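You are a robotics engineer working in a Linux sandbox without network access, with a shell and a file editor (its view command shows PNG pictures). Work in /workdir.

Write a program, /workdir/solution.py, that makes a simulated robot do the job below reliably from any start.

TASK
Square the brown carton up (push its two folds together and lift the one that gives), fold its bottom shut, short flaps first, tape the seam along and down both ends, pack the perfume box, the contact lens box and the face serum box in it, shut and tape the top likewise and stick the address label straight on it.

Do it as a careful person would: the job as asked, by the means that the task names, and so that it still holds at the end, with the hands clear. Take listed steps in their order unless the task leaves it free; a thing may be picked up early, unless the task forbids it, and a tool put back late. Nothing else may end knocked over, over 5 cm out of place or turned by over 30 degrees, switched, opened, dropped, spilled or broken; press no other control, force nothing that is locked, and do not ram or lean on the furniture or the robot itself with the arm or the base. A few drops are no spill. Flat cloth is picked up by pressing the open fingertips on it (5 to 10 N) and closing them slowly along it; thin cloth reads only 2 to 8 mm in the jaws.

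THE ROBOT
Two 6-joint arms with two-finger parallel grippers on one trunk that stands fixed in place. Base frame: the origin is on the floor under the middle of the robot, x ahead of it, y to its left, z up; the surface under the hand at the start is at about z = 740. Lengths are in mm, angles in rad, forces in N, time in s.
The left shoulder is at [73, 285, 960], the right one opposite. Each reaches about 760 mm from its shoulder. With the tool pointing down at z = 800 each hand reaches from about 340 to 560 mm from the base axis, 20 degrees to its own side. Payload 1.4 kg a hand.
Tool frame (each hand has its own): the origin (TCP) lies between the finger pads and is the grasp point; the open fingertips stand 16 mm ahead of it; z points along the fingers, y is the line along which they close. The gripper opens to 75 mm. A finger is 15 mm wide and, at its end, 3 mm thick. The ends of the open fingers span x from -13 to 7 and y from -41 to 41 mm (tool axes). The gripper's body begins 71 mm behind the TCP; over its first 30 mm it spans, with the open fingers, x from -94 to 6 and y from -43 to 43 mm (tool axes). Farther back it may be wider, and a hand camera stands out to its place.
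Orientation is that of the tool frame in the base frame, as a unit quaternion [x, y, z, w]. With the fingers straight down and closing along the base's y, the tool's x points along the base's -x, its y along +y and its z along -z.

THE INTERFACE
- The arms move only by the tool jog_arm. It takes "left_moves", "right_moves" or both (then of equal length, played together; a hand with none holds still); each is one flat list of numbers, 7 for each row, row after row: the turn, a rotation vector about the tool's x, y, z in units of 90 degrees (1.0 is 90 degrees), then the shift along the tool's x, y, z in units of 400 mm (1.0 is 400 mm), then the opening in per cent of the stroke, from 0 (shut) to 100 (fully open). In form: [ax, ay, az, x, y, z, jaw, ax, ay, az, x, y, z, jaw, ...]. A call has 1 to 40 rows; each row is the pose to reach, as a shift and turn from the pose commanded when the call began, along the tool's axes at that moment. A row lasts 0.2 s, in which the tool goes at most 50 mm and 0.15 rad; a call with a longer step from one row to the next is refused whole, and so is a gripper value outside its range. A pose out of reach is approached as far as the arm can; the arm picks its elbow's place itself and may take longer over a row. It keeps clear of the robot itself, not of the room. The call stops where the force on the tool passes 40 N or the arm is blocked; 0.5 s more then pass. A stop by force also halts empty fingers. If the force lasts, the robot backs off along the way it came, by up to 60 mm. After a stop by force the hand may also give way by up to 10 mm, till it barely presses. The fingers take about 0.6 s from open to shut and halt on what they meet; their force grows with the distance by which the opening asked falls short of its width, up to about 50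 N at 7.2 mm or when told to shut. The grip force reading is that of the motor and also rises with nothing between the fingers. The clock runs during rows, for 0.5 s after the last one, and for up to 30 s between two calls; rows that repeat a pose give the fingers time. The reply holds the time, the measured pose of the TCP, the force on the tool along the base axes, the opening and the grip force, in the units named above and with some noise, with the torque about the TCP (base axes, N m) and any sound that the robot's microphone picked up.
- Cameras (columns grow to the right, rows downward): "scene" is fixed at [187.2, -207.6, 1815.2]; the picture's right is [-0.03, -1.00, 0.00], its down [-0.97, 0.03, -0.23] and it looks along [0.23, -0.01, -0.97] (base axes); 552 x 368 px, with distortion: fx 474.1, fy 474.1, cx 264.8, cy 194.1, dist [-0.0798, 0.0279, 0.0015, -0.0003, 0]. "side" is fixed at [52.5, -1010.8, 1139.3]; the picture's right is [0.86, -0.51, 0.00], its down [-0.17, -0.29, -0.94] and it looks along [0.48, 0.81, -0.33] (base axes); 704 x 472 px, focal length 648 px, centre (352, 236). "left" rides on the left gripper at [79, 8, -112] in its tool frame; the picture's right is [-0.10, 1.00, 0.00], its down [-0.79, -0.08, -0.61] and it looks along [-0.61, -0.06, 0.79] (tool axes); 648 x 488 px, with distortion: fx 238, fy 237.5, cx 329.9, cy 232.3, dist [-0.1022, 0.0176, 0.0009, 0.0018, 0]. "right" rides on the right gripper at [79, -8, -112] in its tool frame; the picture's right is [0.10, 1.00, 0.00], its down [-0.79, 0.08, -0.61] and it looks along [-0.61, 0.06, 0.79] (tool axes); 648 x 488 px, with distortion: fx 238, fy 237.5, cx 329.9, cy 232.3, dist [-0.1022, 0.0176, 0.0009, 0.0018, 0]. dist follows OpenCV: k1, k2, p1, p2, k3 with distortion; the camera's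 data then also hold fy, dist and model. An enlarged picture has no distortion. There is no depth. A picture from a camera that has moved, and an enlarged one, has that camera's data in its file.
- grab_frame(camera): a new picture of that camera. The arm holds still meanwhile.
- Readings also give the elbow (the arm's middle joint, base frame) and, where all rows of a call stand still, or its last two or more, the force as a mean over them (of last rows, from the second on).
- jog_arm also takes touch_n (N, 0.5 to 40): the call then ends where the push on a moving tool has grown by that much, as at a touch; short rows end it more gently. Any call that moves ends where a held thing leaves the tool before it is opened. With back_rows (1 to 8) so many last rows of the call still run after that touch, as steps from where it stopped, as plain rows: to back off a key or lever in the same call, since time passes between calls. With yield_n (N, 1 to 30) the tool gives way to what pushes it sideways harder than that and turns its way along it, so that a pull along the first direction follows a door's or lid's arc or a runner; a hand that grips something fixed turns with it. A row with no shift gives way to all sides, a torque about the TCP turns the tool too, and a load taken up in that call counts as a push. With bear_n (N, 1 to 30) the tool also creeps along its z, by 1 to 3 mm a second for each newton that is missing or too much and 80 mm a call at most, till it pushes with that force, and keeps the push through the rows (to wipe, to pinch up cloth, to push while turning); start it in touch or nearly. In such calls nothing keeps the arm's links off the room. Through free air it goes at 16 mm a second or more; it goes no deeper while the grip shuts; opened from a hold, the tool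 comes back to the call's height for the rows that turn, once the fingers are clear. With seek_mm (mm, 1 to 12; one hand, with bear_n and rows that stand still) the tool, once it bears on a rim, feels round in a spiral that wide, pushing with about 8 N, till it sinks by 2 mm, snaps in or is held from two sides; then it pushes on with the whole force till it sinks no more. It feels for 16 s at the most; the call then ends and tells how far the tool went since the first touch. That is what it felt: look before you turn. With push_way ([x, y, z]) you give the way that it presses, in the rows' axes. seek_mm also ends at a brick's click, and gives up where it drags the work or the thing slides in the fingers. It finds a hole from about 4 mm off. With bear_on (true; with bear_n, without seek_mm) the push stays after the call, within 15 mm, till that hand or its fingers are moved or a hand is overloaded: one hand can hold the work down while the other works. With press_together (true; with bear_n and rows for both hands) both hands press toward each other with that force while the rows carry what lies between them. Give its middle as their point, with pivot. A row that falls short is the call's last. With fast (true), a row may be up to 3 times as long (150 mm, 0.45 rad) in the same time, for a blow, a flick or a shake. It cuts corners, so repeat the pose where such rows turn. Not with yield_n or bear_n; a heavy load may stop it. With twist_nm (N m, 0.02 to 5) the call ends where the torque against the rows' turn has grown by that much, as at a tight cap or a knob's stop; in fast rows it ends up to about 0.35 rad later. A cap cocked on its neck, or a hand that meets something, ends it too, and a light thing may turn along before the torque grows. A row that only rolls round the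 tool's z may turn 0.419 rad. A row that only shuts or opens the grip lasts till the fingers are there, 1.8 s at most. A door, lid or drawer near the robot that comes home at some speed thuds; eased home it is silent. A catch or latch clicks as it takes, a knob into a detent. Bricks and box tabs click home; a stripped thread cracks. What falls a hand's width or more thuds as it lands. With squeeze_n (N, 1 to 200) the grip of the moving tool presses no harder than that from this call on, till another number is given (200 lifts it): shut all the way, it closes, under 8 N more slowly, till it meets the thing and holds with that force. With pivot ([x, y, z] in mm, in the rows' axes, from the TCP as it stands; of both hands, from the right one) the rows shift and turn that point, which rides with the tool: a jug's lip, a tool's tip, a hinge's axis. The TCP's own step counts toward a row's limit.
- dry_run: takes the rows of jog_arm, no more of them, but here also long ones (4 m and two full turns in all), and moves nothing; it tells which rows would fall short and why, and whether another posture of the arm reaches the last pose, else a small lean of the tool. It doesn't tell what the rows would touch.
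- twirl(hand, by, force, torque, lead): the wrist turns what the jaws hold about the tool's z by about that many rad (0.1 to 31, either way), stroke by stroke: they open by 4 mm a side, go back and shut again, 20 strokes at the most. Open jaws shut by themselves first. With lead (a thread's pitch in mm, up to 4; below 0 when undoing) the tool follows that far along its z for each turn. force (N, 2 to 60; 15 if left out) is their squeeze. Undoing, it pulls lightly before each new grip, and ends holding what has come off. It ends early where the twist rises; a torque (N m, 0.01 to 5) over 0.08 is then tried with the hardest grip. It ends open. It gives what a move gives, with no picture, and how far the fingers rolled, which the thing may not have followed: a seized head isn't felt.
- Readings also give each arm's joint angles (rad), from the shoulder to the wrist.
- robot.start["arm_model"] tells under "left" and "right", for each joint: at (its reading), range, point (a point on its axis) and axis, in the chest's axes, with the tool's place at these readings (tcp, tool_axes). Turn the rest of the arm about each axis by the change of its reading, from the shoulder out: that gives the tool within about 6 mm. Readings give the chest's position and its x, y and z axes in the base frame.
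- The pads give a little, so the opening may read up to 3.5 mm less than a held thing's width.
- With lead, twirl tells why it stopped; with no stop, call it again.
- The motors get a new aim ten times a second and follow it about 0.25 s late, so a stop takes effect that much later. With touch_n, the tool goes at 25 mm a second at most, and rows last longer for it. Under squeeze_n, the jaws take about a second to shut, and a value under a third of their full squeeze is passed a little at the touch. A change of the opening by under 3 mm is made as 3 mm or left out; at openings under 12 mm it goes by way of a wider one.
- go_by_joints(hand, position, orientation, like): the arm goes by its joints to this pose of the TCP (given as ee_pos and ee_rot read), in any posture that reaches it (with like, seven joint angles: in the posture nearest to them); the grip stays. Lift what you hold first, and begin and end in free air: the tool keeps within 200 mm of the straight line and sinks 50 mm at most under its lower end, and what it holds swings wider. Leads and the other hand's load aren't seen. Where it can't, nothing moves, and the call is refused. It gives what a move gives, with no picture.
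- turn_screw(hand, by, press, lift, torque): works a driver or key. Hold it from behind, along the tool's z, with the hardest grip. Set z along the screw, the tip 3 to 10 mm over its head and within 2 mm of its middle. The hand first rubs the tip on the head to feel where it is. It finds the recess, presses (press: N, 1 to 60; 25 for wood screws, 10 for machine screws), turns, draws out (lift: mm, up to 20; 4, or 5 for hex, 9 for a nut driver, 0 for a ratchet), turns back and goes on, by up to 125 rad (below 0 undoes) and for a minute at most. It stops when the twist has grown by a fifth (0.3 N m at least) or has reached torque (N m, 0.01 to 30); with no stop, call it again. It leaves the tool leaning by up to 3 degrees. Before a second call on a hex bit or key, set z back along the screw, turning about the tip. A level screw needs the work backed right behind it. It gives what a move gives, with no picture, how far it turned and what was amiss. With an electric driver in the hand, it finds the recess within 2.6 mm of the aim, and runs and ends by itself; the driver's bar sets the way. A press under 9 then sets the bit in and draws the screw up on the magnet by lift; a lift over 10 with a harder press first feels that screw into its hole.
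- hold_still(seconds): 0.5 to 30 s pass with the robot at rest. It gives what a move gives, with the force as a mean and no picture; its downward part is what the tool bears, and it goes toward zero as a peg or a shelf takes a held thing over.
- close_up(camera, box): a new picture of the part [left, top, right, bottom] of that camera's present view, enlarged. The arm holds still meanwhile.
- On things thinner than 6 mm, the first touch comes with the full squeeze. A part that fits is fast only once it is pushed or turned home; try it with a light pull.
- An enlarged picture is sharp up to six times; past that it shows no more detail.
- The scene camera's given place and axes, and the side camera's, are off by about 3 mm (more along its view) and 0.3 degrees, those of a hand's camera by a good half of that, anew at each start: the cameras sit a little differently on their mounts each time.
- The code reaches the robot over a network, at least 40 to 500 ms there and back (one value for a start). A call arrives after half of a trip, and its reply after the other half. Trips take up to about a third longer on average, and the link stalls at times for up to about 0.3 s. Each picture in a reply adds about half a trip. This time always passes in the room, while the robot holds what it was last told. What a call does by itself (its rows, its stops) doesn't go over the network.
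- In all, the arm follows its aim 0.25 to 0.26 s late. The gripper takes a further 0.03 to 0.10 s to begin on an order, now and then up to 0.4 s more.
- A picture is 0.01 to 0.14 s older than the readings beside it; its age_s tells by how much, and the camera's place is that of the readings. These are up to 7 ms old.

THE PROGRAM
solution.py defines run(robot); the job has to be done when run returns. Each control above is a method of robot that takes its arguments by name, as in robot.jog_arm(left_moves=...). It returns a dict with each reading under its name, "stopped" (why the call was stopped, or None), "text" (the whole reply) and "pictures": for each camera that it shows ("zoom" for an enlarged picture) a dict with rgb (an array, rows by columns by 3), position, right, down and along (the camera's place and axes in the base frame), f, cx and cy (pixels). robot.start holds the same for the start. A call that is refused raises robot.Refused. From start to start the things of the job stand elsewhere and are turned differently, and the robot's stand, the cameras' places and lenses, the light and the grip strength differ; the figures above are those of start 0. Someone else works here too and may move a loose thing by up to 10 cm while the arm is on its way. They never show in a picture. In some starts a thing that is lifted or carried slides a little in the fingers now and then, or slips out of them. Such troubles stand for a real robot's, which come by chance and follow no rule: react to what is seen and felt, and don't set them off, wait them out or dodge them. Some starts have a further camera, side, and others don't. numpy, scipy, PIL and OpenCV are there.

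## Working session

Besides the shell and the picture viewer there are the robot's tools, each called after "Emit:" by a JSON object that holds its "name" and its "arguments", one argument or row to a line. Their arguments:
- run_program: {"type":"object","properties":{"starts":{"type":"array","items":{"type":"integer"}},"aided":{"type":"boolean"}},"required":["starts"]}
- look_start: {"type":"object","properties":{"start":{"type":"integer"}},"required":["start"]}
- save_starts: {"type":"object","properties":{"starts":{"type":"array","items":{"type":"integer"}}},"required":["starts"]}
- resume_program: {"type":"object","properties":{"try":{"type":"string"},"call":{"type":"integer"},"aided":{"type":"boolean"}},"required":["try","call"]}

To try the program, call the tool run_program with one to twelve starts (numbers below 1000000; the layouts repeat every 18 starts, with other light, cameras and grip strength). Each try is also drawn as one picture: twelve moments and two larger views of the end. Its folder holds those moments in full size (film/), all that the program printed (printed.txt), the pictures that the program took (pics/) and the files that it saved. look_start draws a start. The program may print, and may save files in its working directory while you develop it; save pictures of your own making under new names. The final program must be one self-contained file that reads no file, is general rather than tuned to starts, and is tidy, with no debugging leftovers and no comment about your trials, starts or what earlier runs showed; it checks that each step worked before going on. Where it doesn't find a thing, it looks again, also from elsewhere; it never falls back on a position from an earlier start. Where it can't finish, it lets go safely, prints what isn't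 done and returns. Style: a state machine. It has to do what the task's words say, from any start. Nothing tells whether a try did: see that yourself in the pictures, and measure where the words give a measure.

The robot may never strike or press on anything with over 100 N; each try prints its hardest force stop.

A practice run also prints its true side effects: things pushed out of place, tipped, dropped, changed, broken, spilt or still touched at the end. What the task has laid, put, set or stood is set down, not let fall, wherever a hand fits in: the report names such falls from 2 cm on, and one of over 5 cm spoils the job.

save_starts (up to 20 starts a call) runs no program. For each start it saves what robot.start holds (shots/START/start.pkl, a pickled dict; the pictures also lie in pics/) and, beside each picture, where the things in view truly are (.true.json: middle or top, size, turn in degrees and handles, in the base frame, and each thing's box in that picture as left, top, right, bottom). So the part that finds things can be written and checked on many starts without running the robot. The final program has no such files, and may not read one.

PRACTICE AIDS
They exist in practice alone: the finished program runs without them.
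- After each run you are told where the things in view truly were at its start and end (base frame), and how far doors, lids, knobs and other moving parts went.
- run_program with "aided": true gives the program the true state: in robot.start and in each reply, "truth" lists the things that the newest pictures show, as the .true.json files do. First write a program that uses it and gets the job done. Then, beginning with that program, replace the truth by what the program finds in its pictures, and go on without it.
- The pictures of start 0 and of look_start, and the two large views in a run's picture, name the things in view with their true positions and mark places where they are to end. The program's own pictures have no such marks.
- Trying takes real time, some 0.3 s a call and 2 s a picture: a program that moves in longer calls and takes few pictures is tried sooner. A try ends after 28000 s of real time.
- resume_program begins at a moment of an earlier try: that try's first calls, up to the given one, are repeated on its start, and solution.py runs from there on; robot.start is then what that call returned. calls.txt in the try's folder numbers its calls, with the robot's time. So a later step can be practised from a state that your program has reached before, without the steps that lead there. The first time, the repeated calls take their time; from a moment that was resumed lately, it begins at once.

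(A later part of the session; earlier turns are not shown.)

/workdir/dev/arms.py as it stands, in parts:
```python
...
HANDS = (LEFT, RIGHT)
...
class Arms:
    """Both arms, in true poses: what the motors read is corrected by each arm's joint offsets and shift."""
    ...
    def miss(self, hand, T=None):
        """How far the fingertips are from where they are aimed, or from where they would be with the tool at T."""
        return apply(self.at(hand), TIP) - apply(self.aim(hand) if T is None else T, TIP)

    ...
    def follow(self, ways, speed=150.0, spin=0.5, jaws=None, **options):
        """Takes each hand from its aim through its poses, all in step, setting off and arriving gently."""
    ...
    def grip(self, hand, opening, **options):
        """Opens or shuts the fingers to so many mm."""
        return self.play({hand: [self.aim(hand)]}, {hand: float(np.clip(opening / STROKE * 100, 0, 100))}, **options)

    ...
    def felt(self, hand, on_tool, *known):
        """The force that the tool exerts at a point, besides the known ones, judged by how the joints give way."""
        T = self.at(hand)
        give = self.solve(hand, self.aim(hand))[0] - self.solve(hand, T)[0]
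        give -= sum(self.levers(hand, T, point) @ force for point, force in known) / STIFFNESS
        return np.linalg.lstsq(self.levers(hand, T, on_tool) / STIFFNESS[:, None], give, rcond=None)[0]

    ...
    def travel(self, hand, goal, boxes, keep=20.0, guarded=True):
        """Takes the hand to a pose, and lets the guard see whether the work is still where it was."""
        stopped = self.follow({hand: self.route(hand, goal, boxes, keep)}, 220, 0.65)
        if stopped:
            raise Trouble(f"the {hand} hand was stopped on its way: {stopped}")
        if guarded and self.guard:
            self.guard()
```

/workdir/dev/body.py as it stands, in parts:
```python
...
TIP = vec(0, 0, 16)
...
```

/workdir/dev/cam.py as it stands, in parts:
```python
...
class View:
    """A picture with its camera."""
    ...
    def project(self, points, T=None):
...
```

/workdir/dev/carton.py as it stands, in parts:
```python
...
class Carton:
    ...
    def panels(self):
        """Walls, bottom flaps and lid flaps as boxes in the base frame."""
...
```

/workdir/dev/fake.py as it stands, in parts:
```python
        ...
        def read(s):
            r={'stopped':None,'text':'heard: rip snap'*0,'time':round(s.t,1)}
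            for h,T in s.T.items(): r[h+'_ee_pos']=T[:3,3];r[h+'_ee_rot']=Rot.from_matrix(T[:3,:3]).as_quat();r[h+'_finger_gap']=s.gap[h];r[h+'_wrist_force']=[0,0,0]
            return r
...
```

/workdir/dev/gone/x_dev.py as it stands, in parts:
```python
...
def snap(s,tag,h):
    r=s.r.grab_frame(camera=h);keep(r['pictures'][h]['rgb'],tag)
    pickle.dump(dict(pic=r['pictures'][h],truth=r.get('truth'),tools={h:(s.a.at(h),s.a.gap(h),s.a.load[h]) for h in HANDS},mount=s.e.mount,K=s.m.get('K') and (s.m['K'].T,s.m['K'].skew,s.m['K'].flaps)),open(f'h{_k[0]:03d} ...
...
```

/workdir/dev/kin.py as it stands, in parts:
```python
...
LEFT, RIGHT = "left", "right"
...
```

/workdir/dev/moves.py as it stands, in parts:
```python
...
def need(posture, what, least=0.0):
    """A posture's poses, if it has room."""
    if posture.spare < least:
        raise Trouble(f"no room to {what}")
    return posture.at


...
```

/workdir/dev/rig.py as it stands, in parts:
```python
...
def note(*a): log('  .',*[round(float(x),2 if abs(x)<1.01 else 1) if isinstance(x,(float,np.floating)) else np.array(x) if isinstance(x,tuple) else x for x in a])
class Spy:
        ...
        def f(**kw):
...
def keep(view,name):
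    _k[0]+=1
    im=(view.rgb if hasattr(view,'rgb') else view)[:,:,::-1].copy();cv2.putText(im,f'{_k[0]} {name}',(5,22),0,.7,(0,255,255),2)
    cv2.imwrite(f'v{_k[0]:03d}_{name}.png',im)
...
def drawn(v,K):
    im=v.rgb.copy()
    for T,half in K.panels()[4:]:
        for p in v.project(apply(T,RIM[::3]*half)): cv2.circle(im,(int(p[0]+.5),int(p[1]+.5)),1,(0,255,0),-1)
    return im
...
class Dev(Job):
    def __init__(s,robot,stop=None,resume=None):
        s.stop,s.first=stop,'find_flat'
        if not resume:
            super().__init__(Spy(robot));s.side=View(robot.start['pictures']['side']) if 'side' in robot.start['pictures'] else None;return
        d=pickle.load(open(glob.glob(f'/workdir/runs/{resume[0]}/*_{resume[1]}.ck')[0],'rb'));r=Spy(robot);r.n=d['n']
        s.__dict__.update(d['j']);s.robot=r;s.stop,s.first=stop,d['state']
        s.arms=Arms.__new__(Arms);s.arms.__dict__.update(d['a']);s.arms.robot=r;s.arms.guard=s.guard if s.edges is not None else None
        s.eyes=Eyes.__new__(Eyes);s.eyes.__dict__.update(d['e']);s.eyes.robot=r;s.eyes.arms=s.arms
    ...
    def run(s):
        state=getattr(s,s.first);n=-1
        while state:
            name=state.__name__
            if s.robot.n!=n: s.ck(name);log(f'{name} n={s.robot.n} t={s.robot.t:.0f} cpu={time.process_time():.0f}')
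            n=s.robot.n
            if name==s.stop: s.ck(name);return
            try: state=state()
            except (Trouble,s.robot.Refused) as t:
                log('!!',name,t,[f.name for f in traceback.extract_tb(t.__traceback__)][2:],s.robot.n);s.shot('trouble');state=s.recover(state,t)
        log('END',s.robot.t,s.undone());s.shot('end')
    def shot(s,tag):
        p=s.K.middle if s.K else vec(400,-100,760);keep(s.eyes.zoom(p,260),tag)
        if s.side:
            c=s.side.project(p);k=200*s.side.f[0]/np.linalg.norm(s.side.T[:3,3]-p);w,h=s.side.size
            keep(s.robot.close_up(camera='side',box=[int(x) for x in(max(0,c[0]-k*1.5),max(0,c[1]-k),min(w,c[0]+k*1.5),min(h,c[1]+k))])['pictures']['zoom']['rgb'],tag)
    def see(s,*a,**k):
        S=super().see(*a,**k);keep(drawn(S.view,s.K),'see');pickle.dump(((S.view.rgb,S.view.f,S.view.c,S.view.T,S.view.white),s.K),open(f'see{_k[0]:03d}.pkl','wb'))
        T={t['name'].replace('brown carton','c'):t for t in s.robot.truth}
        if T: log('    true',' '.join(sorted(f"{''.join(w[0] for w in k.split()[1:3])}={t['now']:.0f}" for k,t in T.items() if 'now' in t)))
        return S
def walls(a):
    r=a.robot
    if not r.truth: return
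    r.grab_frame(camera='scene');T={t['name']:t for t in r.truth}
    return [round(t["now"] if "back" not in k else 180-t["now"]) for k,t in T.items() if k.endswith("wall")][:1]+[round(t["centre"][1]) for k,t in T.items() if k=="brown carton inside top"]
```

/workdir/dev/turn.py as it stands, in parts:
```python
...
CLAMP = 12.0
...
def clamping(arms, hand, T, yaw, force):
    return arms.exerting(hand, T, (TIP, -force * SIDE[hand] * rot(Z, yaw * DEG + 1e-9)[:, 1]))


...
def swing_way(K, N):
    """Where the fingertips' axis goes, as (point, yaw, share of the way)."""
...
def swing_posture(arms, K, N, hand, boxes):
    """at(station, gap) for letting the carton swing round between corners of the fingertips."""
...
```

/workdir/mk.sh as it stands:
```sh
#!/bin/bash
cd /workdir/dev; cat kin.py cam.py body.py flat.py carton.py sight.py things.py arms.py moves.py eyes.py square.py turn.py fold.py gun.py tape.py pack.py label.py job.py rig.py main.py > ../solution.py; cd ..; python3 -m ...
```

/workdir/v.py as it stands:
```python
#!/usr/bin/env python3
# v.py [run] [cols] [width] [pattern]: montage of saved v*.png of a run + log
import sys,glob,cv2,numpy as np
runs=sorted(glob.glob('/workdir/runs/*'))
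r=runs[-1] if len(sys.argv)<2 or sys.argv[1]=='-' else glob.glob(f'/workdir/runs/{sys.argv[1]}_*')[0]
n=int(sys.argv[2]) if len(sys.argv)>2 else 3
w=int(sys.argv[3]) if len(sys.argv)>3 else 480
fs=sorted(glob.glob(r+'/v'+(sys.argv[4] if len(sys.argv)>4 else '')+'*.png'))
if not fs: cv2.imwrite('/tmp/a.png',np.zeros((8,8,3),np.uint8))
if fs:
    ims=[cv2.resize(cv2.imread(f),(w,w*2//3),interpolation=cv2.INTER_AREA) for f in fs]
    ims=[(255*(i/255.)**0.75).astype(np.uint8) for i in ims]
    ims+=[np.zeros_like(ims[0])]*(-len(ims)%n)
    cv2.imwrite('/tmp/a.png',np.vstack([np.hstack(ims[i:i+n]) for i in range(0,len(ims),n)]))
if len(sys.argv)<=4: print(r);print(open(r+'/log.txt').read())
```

```bash
cd /workdir && ./v.py - 4 400 | cut -c1-150 | grep -v "\. long [1-6]\|\. short 45" | head -120
```

```text
/workdir/runs/074_start8
stand_up n=143 t=0 cpu=0
  . place 380 -140 S yaw -8 skew 82 [0 0 0 0] -2.3
  . by flap right [50 25 20  1] 1.6
  . seen 381 -145 S yaw -8 skew 84 [-1  1  2  1] 0.9
    true rb=-0 rt=-0 rw=85
stand_up n=154 t=236 cpu=106
  . pinch left 2.8 [ 0.1 -1.1 -0.5]
  . splayed [-17.    4.8  -2.2] [20.2 -1.6  6.7]
  . short 90 [-6.5 -0.7  3.5] [ 1.3  4.2 -8.3]
  . short 150.0 [-4.2  6.5  3.6] [ 0.7 -2.3 -5. ]
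  . seen 384 -137 S yaw -7 skew 88 [-7 87 -5  1] 0.92
    true rw=88
fold_shorts n=178 t=304 cpu=110
  . pinch right 2.8 [-0.8  0.4  0.1]
  . short 90 [-8.3  4.9  3.7] [ 1.6 -3.8 -5.2]
  . short 150.0 [-4.1 -6.8  4.7] [ 1.1  2.7 -3.2]
  . seen 383 -138 S yaw -7 skew 88 [-7 87 -6 87] 0.91
    true rb=89 rw=87
fold_shorts n=197 t=359 cpu=113
  . pinch left 2.8 [ 0.8 -0.1 -0.4]
  . long 70 [ 0.5 -1.   2.3] [0.3 0.  0.6]
  . long 78.0 [-0.  -1.1  2.1] [-0.1 -0.2 -0.3]
  . long 78.0 [-0.6 -0.3  1.3] [-0.6  0.7 -0.8]
  . seen 383 -138 S yaw -7 skew 88 [44 87 -6 87] 0.92
    true rb=89 rw=88
fold_longs n=219 t=404 cpu=116
  . pinch left 2.5 [0.7 1.2 1.7]
  . long 70 [-1.9 -0.7 10.2] [1.3 1.3 0.5]
  . long 78.0 [-2.2 -0.9 10.4] [ 0.  -0.4  0.2]
  . long 78.0 [-1.1 -0.5 10.4] [1.1 0.3 0. ]
  . seen 382 -139 S yaw -8 skew 88 [43 87 45 87] 0.89
    true rb=89 rt=-0 rw=88
fold_longs n=241 t=449 cpu=118
  . place 365 -140 S yaw 38 skew 88 [43 87 45 87] 6
  . seen 364 -137 S yaw 38 skew 88 [42 87 45 87] 0.92
    true 
  . gun [ 447.7 -497.4] 0.8
  . grip [ 0.  -0.1  0.   0.9  0.6  0.5]
  . flat [-0.4 -2.  -2.2] [  0.4   6.2 -11.2]
  . roller [-143  -46  -30] [  -0.8 -143.5  -46. ] [-0.4  0.2] grip -0.81 [-51.3  24.8] 0.12
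  . roller [-131  -46  -30] [  -0.2 -130.7  -45.4] [-0.4 -0.3] grip -0.37 [-51.1  24.3] 0.59
  .rip
  . roller [-121  -46  -30    6    0] [   3.  -123.3  -44.8] [-0.5 -1. ] grip -0.1 [-50.9  24.1] -0.35
  .rip
  . roller [-121  -26  -26    6    1] [   1.5 -122.4  -25.3] [-0.7 -0.6] grip 0.02 [-50.8  23.8] -0.9
  .rip
  . roller [-121   -8  -22    5    2] [   1.2 -122.8   -6. ] [-0.6 -0.5] grip -0.31 [-51.   24.3] -1.6
  . roller [-121   20  -15    0    0] [  -0.5 -119.1   22.6] [-0.4 -0.3] grip -0.31 [-51.   24.2] -1.5
  . roller [-100   18  -12    0    0] [ -1.9 -94.   20.9] [-0.5 -0.2] grip -0.09 [-50.9  24. ] -0.51
  .rip
  . roller [-95  12 -10   1  -7] [ -2.3 -88.3  12.6] [-0.3  0.6] grip -0.13 [-50.9  24.1] 0.39
  .rip
  . roller [-72  12  -7   1  -7] [ -0.3 -70.6  13.5] [-0.1 -0. ] grip -0.04 [-50.9  23.9] 0.55
  .rip
  . roller [-48  12  -5   1  -7] [  1.6 -48.4  13.7] [-0.3 -0.4] grip -0.01 [-50.8  23.8] -0.09
  .rip
  . roller [-24  12  -2   1  -7] [  2.6 -25.9  13.8] [-0.3 -0.6] grip -0.28 [-51.   24.2] -1.3
  .rip
  . roller [ 0 12  0  1 -7] [ 1.6 -2.7 14. ] [-0.4 -0.5] grip -0.57 [-51.1  24.5] -2.2
  . pin [1.1 1.1 3.6] [-0.5  2.  -1.5] [  1.2   1.2 -13.4]
  .rip, rip
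  . roller [24 12  5  1 -7] [ 1.2 26.6 15.1] [-0.1 -0.9] grip -0.26 [-51.   23.9] -2.5
  .rip
  . roller [48 12 12  1 -7] [ 2.2 50.  15.5] [-0.1 -1.1] grip 0.04 [-50.9  23.7] -3.1
  .rip
  . roller [72 12 21  1 -7] [-0.1 71.3 15.7] [-0.2 -0.4] grip -0.15 [-51.   23.9] -3.2
  .rip
  . roller [94 12 30  1 -7] [-3.  89.9 15.5] [-0.  -0.2] grip 0.08 [-50.9  23.6] -1.8
  . roller [102  13  36   1   0] [  0.6 102.6  17.2] [-0.2 -0.7] grip 0.21 [-50.8  23.4] -2.0
  . roller [127  13  50   0   0] [ -2.8 131.5  10.5] [-0.2  0.5] grip -0.23 [-51.  24.] -1.2
  . roller [127  -3  60   0   0] [  0.7 130.8  -4.8] [-0.5 -0. ] grip -0.11 [-50.9  23.8] -1.4
  .rip
  . roller [121 -10  60  -6  -2] [ -2.6 121.4 -12.3] [ 0.5 -0.5] grip 0.05 [-50.9  23.6] -0.28
  .rip
  . roller [121 -28  60  -6  -2] [ -1.5 121.6 -29.9] [ 1.  -0.7] grip -0.21 [-51.1  23.9] 0.12
  .rip
  . roller [121 -46  60  -6  -2] [ -1.1 121.6 -48.3] [ 1.1 -0.9] grip -0.22 [-51.1  23.9] 0.55
  . roller [121 -46  48  -4  -2] [  0.  121.2 -48.4] [ 0.6 -0.6] grip 0.22 [-50.9  23.2] 0.87
  .snap
  . roller [121 -46  40  -4  -2] [ -1.  121.  -47.4] [1. 0.] grip -0.09 [-51.   23.5] 0.98
  . roller [164 -46  30] [  1.1 161.7 -43.7] [0.4 0. ] grip -0.2 [-51.   23.6] 0.44
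  . roller [164  60  20] [  2.1 162.4  61.6] [ 0.1 -0.2] grip -0.22 [-51.1  23.8] -0.36
check_tape n=349 t=606 cpu=123
  . seen 361 -132 S yaw 38 skew 90 [90 90 90 90] 0.8
    true 
  . tape 1.0 1.0 1.0
turn_over n=358 t=631 cpu=124
  . swing [0] 0 [-0.2  0.2  0.1] [-1.1 -2.1 -1.7]
  . swing [0] 12.0 [ 3.7 -2.2  4.5] [-2.   2.6  0. ]
  . swing [1] 12.0 [ 2.7 -1.9  4.7] [-2.4  3.4 -1.7]
  . swing [2] 12.0 [ 0.8 -3.6  5.1] [-3.4  3.6 -1.2]
  . swing [3] 7.2 [  5.9 -10.   18.3] [-8.7  9.1  9.2]
  . swing [4, 5] 7.2 [ 6.2 -9.5 17.1] [-8.2  9.5  7.2]
  . swing [6, 7] 12.0 [ 10.2 -16.1  26.3] [-19.   15.   14.9]
  . swing [7] 0 [ 0.9 -0.7  1.3] [-2.4  2.   1.9]
  . swing [7] 0 [-1.1  1.1 -2.3] [0.1 1.5 1.6]
  . seen 409 -94 U yaw 52 skew 90 [ 2  2 -1  5] 0.95
  . seen 410 -94 U yaw 52 skew 90 [ 2  3 -2  4] 0.95
    true 
turn_over n=379 t=677 cpu=132
  . place 370 -80 U yaw -30 skew 90 [ 2  3 -2  4] 1.7
!! pack no room to carry the carton ['bring', 'carry', 'need'] 379
  . TROUBLE pack no room to carry the carton
  . seen 410 -94 U yaw 52 skew 90 [ 2  3 -2  4] 0.95
    true 
pack n=390 t=677 cpu=136
  . place 370 -80 U yaw -22 skew 90 [ 2  3 -2  4] 1.1
!! pack no room to carry the carton ['bring', 'carry', 'need'] 390
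  . TROUBLE pack no room to carry the carton
  . seen 410 -94 U yaw 52 skew 90 [ 2  2 -2  4] 0.95
    true 
pack n=401 t=677 cpu=141
  . place 370 -110 U yaw -38 skew 90 [ 2  2 -2  4] 1.1
!! pack no room to carry the carton ['bring', 'carry', 'need'] 401
  . TROUBLE pack no room to carry the carton
  . seen 410 -94 U yaw 52 skew 90 [ 2  2 -2  4] 0.95
    true 
pack n=412 t=677 cpu=146
  . place 370 -110 U yaw -38 skew 90 [ 2  2 -2  4] 1.1
```

View /tmp/a.png

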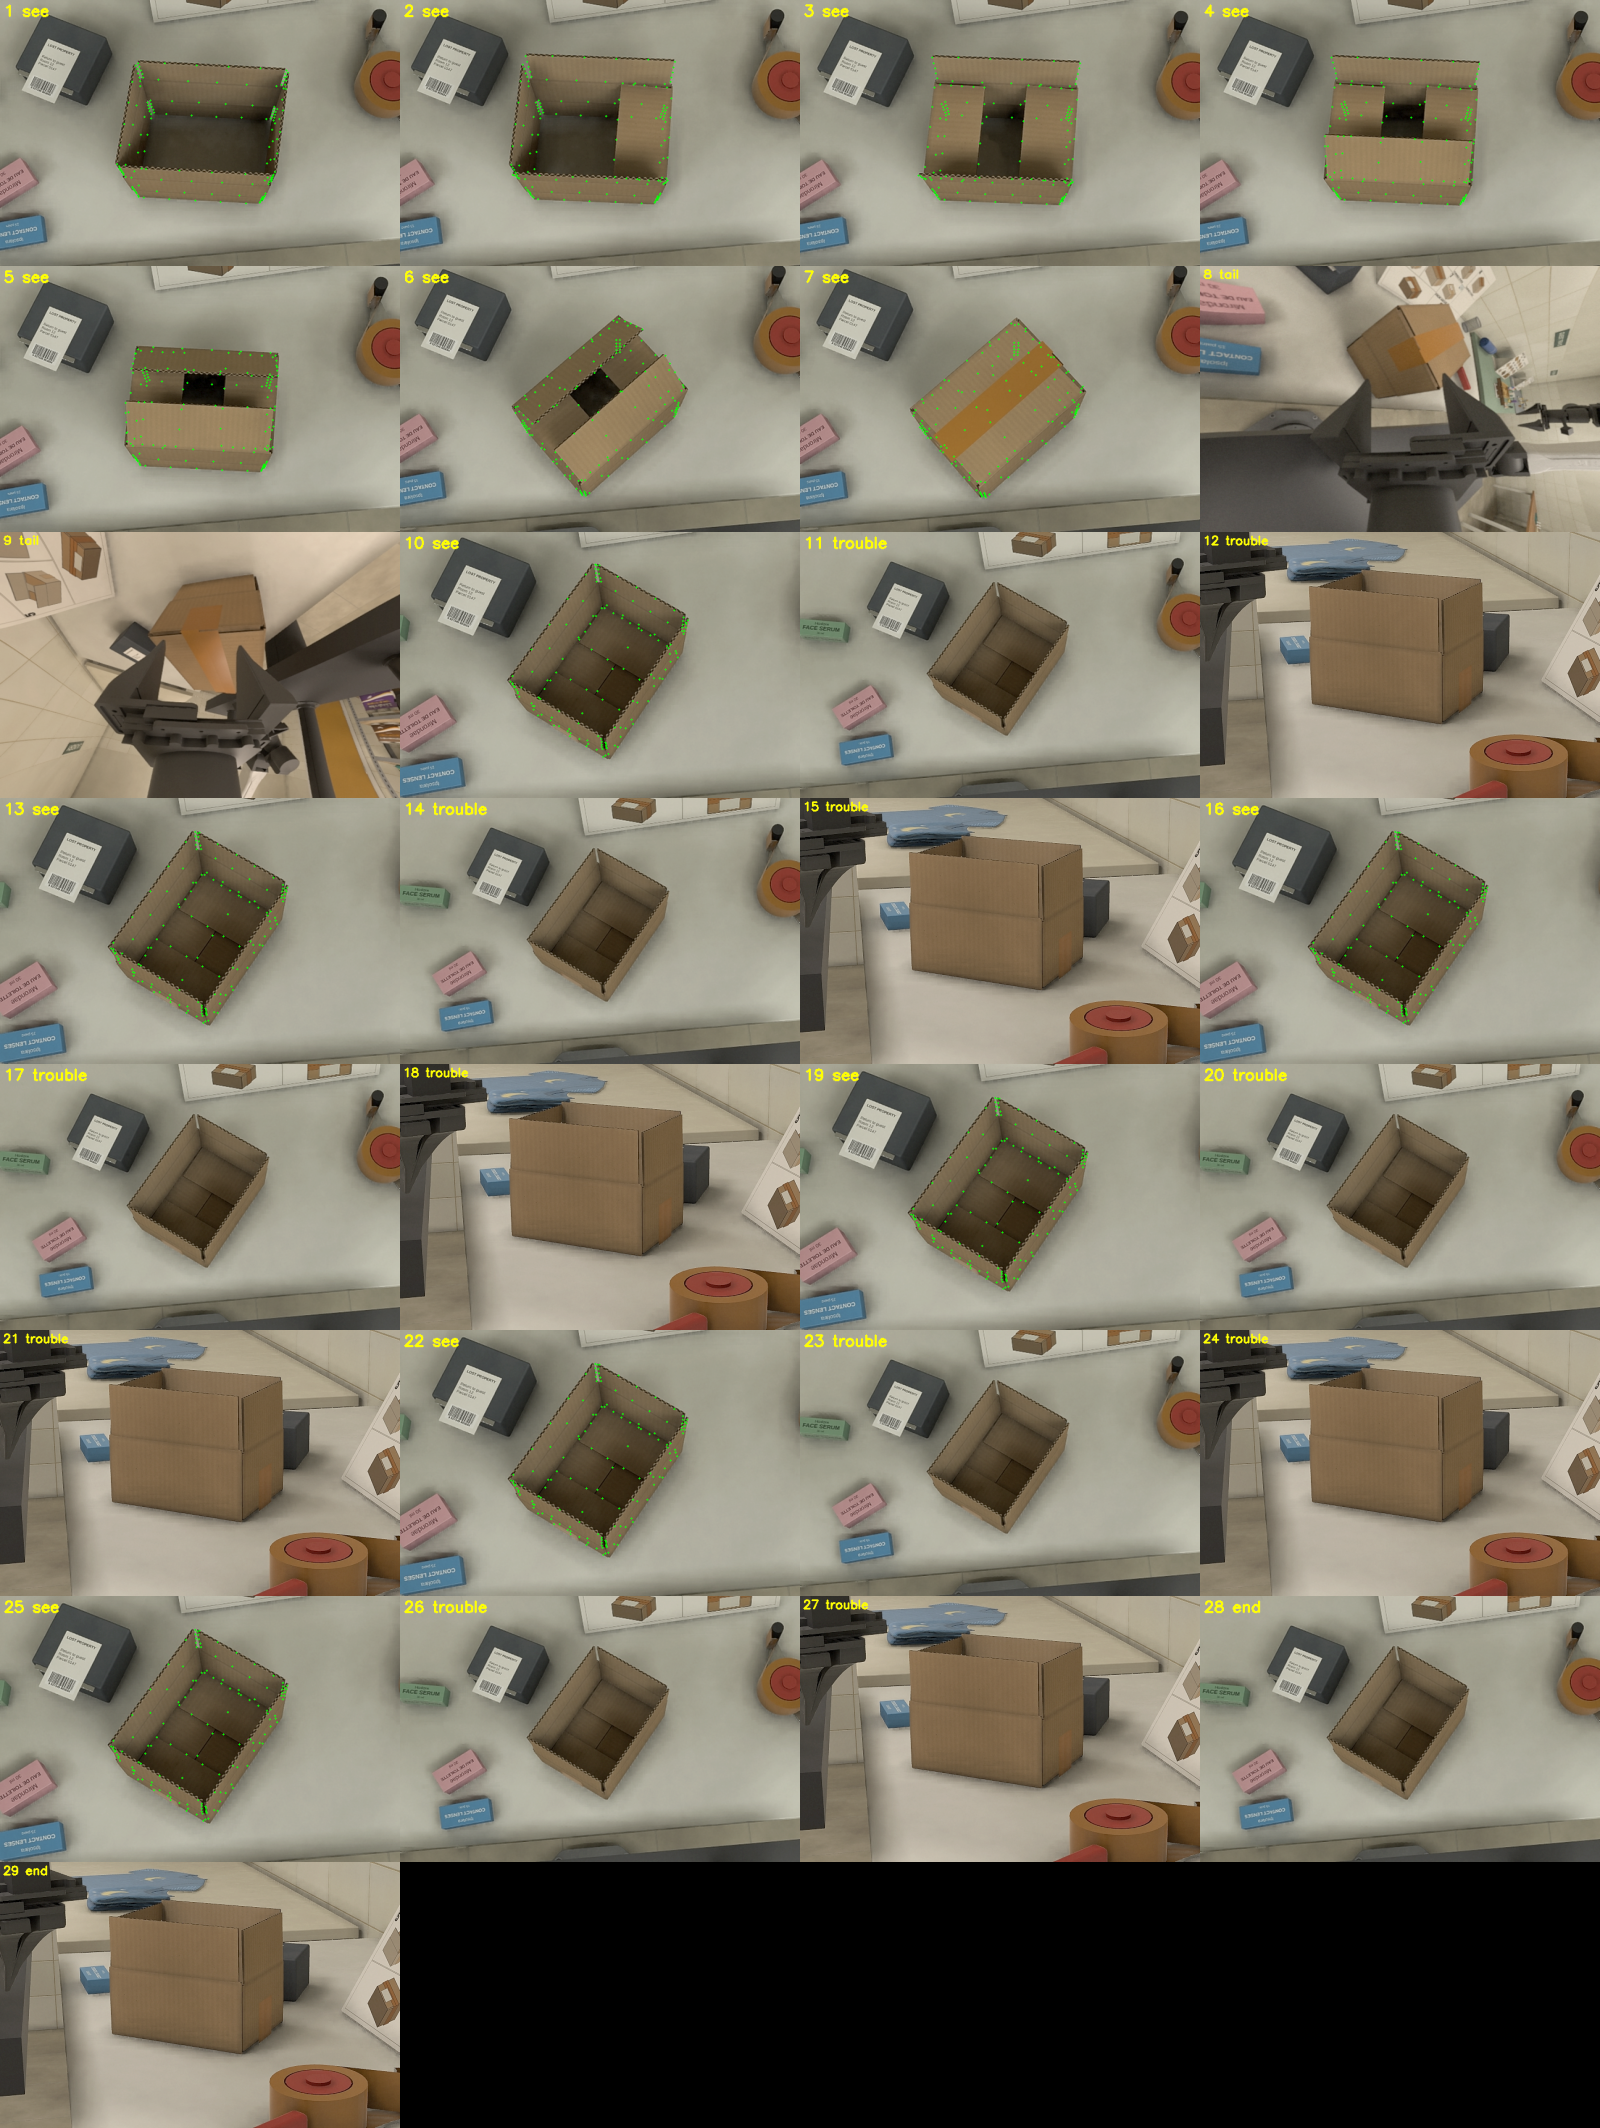

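```bash
cd /workdir && sed -i '$d' dev/rig.py && python3 - <<'E'
s=open('/workdir/dev/rig.py').read()
s=s[:s.index('def walls(a):')]+'''def snap(a,p,tag,r=170):
    v=View(a.robot.start['pictures']['side']) if 'side' in a.robot.start.get('pictures',{}) else SIDEVIEW[0]
    c=v.project(p);k=r*v.f[0]/np.linalg.norm(v.T[:3,3]-p);w,h=v.size
    keep(a.robot.close_up(camera='side',box=[int(x) for x in(max(0,c[0]-k*1.5),max(0,c[1]-k),min(w,c[0]+k*1.5),min(h,c[1]+k))])['pictures']['zoom']['rgb'],str(tag))
SIDEVIEW=[]
'''
s=s.replace("s.arms=Arms.__new__(Arms)","SIDEVIEW.append(s.side);s.arms=Arms.__new__(Arms)")
s=s.replace("s.shot('trouble');","s.counts['shots']+=1;s.counts['shots']<3 and s.shot('trouble');")
s=s.replace("S=super().see(*a,**k);keep(drawn(S.view,s.K),'see');","S=super().see(*a,**k);keep(drawn(S.view,s.K),'see');")
open('/workdir/dev/rig.py','w').write(s)
E
cat > dev/main.py <<'E'
def swing(arms, K, N, boxes):
    way = swing_way(K, N)
    at = {h: need(swing_posture(arms, K, N, h, boxes), "turn the carton over") for h in HANDS}
    note(at[LEFT].args,at[RIGHT].args)
    def go(stations, force, speed, gap=0):
        arms.follow({h: [clamping(arms, h, at[h](n, gap), way[n][1], force) for n in stations] for h in HANDS}, speed, 0.35)
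        R=np.column_stack([K.far,K.left,Z])
        note("swing", stations, force, *[arms.miss(h, at[h](stations[-1], gap))@R for h in HANDS],*[arms.felt(h,TIP)@R for h in HANDS]);snap(arms,K.middle+30*Z,stations)
    for hand in HANDS:
        arms.grip(hand, 0, squeeze_n=200)
        arms.travel(hand, at[hand](0, 22), boxes + K.panels(), keep=12)
    go([0], 0, 40)
    go([0], CLAMP, 30)
    go([1], CLAMP, 150)
    go([2], CLAMP, 60)
    go([3], CLAMP, 60)
    go([3], CLAMP * 0.8, 60)
    go([3], CLAMP * 0.6, 60)
    go([4, 5], CLAMP * 0.6, 80)
    go([6, 7], CLAMP, 50)
    go([7], 0, 40)
    go([7], 0, 50, 22)
def run(robot): Dev(robot,'pack',('074_start8',358)).run()
E
./mk.sh; python3 -c "import solution"
```

```text
(no output)
```

Emit:
{"name": "resume_program", "arguments": {
  "try": "074_start8",
  "call": 358
}}

```text
start 8: the program ran to its end; ended at 742 s after 70 calls; force stops 0; side effects: none; picture: runs/075_start8/film.png
truly, at the start (base frame, mm): brown carton middle [340.0, -108.0, 742.0], turned -79.0 degrees; perfume box middle [357.0, 194.0, 758.0], turned 119.0 degrees; brown carton inside top [296.0, -117.0, 818.0], turned -79.0 degrees; contact lens box middle [272.0, 184.0, 753.0], turned 95.0 degrees; face serum box middle [526.0, 264.0, 757.0], turned -100.0 degrees; address label middle [535.0, 101.0, 815.0], turned -118.0 degrees; brown carton left wall middle [334.0, -79.0, 748.0], turned to 2.0 degrees (shut 90.0, open 0.0); brown carton left bottom flap middle [251.0, -96.0, 748.0], turned to 0.0 degrees (shut 90.0, open 0.0); brown carton front bottom flap middle [253.0, -126.0, 742.0], turned to 0.0 degrees (shut 90.0, open 0.0); brown carton left top flap middle [417.0, -62.0, 748.0], turned to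 0.0 degrees (shut 90.0, open 0.0); brown carton back wall middle [370.0, -255.0, 751.0], turned to 178.0 degrees (shut 90.0, open 0.0); brown carton front top flap middle [427.0, -91.0, 742.0], turned to 0.0 degrees (shut 90.0, open 0.0); brown carton back bottom flap middle [283.0, -273.0, 751.0], turned to 0.0 degrees (shut 90.0, open 0.0); brown carton right wall middle [376.0, -285.0, 744.0], turned to 2.0 degrees (shut 90.0, open 0.0); brown carton right bottom flap middle [293.0, -302.0, 744.0], turned to -0.0 degrees (shut 90.0, open 0.0); brown carton back top flap middle [457.0, -238.0, 751.0], turned to 0.0 degrees (shut 90.0, open 0.0)
truly, at the end (base frame, mm): brown carton middle [407.0, -71.0, 792.0], turned -120.0 degrees; perfume box middle [357.0, 194.0, 758.0], turned 119.0 degrees; brown carton inside top [341.0, -32.0, 748.0], turned -120.0 degrees; contact lens box middle [272.0, 184.0, 753.0], turned 95.0 degrees; face serum box middle [526.0, 264.0, 757.0], turned -100.0 degrees; address label middle [535.0, 101.0, 815.0], turned -118.0 degrees; red tape gun middle [450.0, -498.0, 769.0], turned 32.0 degrees
truly, parts that move: brown carton left wall turns from 90 (shut) to 0 (open) degrees: 2 at the start, 2 to 92.6 on the way, 88.2 at the end; brown carton left bottom flap turns from 90 (shut) to 0 (open) degrees: 0 at the start, 0 to 141.5 on the way, 90 at the end; brown carton front bottom flap turns from 90 (shut) to 0 (open) degrees: 0 at the start, -24.5 to 90.3 on the way, 90.2 at the end; brown carton left top flap turns from 90 (shut) to 0 (open) degrees: 0 at the start, -0.3 to 14.8 on the way, 0.8 at the end; brown carton back wall turns from 90 (shut) to 0 (open) degrees: 178 at the start, 87.4 to 178 on the way, 91.8 at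 the end; brown carton front top flap turns from 90 (shut) to 0 (open) degrees: 0 at the start, -0.3 to 1.4 on the way, 0.9 at the end; brown carton back bottom flap turns from 90 (shut) to 0 (open) degrees: 0 at the start, -21 to 90.3 on the way, 90.3 at the end; brown carton right wall turns from 90 (shut) to 0 (open) degrees: 2 at the start, 2 to 92.6 on the way, 88.2 at the end
turn_over: I can't make out how the carton stands
Not done: packing the face serum box, packing the contact lens box, packing the perfume box, taping the top, the label
```

```bash
cd /workdir && ./v.py - 4 400 | cut -c1-150 | head -40
```

```text
/workdir/runs/075_start8
turn_over n=358 t=0 cpu=1
  . [[55 20 20]] [[42 30 30]]
  . swing [0] 0 [ 0.6 -0.7  0.9] [-1.7 -1.5 -1.6] [-0.5 -2.  -3.1] [ 2.1  1.2 -1.6]
  . swing [0] 12.0 [ 1.2 -3.5  3.9] [-1.1  3.6  0.1] [ 0.7 -7.7  2.8] [-0.4  9.1  2.3]
  . swing [1] 12.0 [ 1.2 -2.8  4.6] [ 0.1  4.3 -1.7] [ -1.6 -14.7  -3.1] [-1.7  6.6  5.7]
  . swing [2] 12.0 [-1.  -6.6  9.8] [-0.9  9.3  2. ] [ 0.5 -9.6 -0.5] [-1.1  5.   4.6]
  . swing [3] 12.0 [ -0.8 -18.3  28.9] [-4.  22.1 12.3] [ 0.   0.2 -0.1] [-0.1 -0.5  1.9]
  . swing [3] 9.6 [ -1.8 -14.3  22.8] [-2.4 18.9 12.8] [ 0.3 -4.4 -2.6] [ 0.9  1.1 -2. ]
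  . swing [3] 7.2 [ -1.8 -12.2  18.9] [-1.  14.4 10.8] [ 0.2 -1.9 -1.9] [ 1.8  2.3 -3.9]
  . swing [4, 5] 7.2 [ -1.3 -11.3  17.7] [-2.3 16.9  9.5] [ 0.2 -3.  -2.4] [-0.2 -2.4  1.3]
  . swing [6, 7] 12.0 [-15.7 -43.6  88.2] [-11.   20.7  19.3] [  3.7 -19.9 -22.3] [  5.8   9.6 -10.5]
  . swing [7] 0 [-14.8 -39.7  81.7] [-10.5  17.6  18.1] [  4.2 -20.1 -29.4] [  6.3  -0.6 -12.7]
  . swing [7] 0 [-18.2 -40.3  83.1] [1.6 0.9 1.6] [  5.2 -17.7 -29.2] [-0.3  0.2 -0.8]
  . seen 355 -66 U yaw 62 skew 90 [-49  16  -5   2] 0.51
  . seen 352 -65 U yaw 62 skew 90 [-53  42  -5   4] 0.5
  . seen 351 -64 U yaw 61 skew 90 [-52  70  -5   6] 0.47
!! turn_over I can't make out how the carton stands ['see', 'see'] 391
  . TROUBLE turn_over I can't make out how the carton stands
  . seen 352 -65 U yaw 62 skew 90 [-52  74  -5   4] 0.5
  . seen 351 -69 U yaw 62 skew 90 [-80  83  -4   4] 0.56
  . seen 351 -69 U yaw 62 skew 90 [-82  84  -2   4] 0.56
  . seen 352 -65 U yaw 62 skew 90 [-52  72  -5   4] 0.5
  . seen 351 -69 U yaw 62 skew 90 [-80  83  -3   4] 0.56
  . seen 355 -67 U yaw 62 skew 90 [-92  93  -5   1] 0.54
  . seen 353 -65 U yaw 61 skew 90 [-50  75  -6   4] 0.5
  . seen 349 -69 U yaw 61 skew 90 [-76  81  -2   5] 0.54
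  . seen 352 -65 U yaw 62 skew 90 [-92  82  -5   4] 0.5
END 676.6 packing the face serum box, packing the contact lens box, packing the perfume box, taping the top, the label
```

View /tmp/a.png

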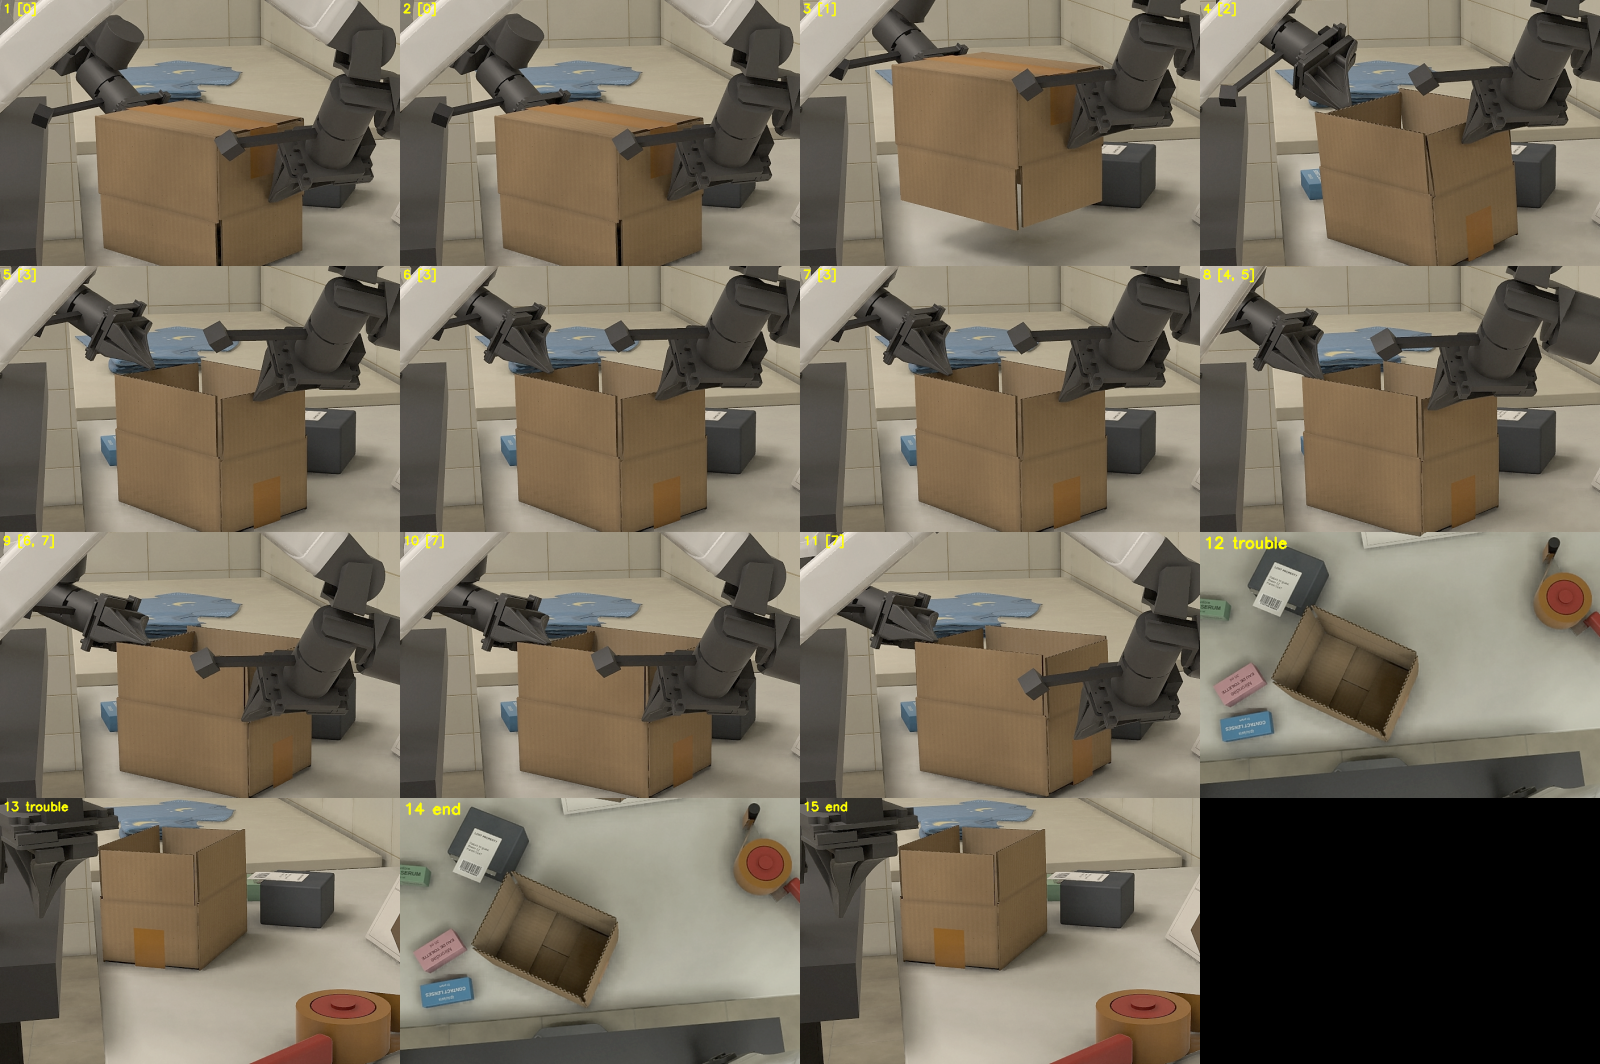

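```bash
cd /workdir; sed -n 1,40p dev/kin.py | grep -n "Q_LOW\|Q_HIGH\|MOUNT\|LINK" | cut -c1-200; grep -n "Q_LOW *=\|Q_HIGH *=\|Q_LOW, Q_HIGH *=" dev/kin.py
```

```text
85:Q_LOW = vec(-2.583, -1.536, 0.035, -1.536, 0.035, -2.059)
86:Q_HIGH = vec(3.019, 2.059, 2.96, 1.536, 3.107, 2.059)
```

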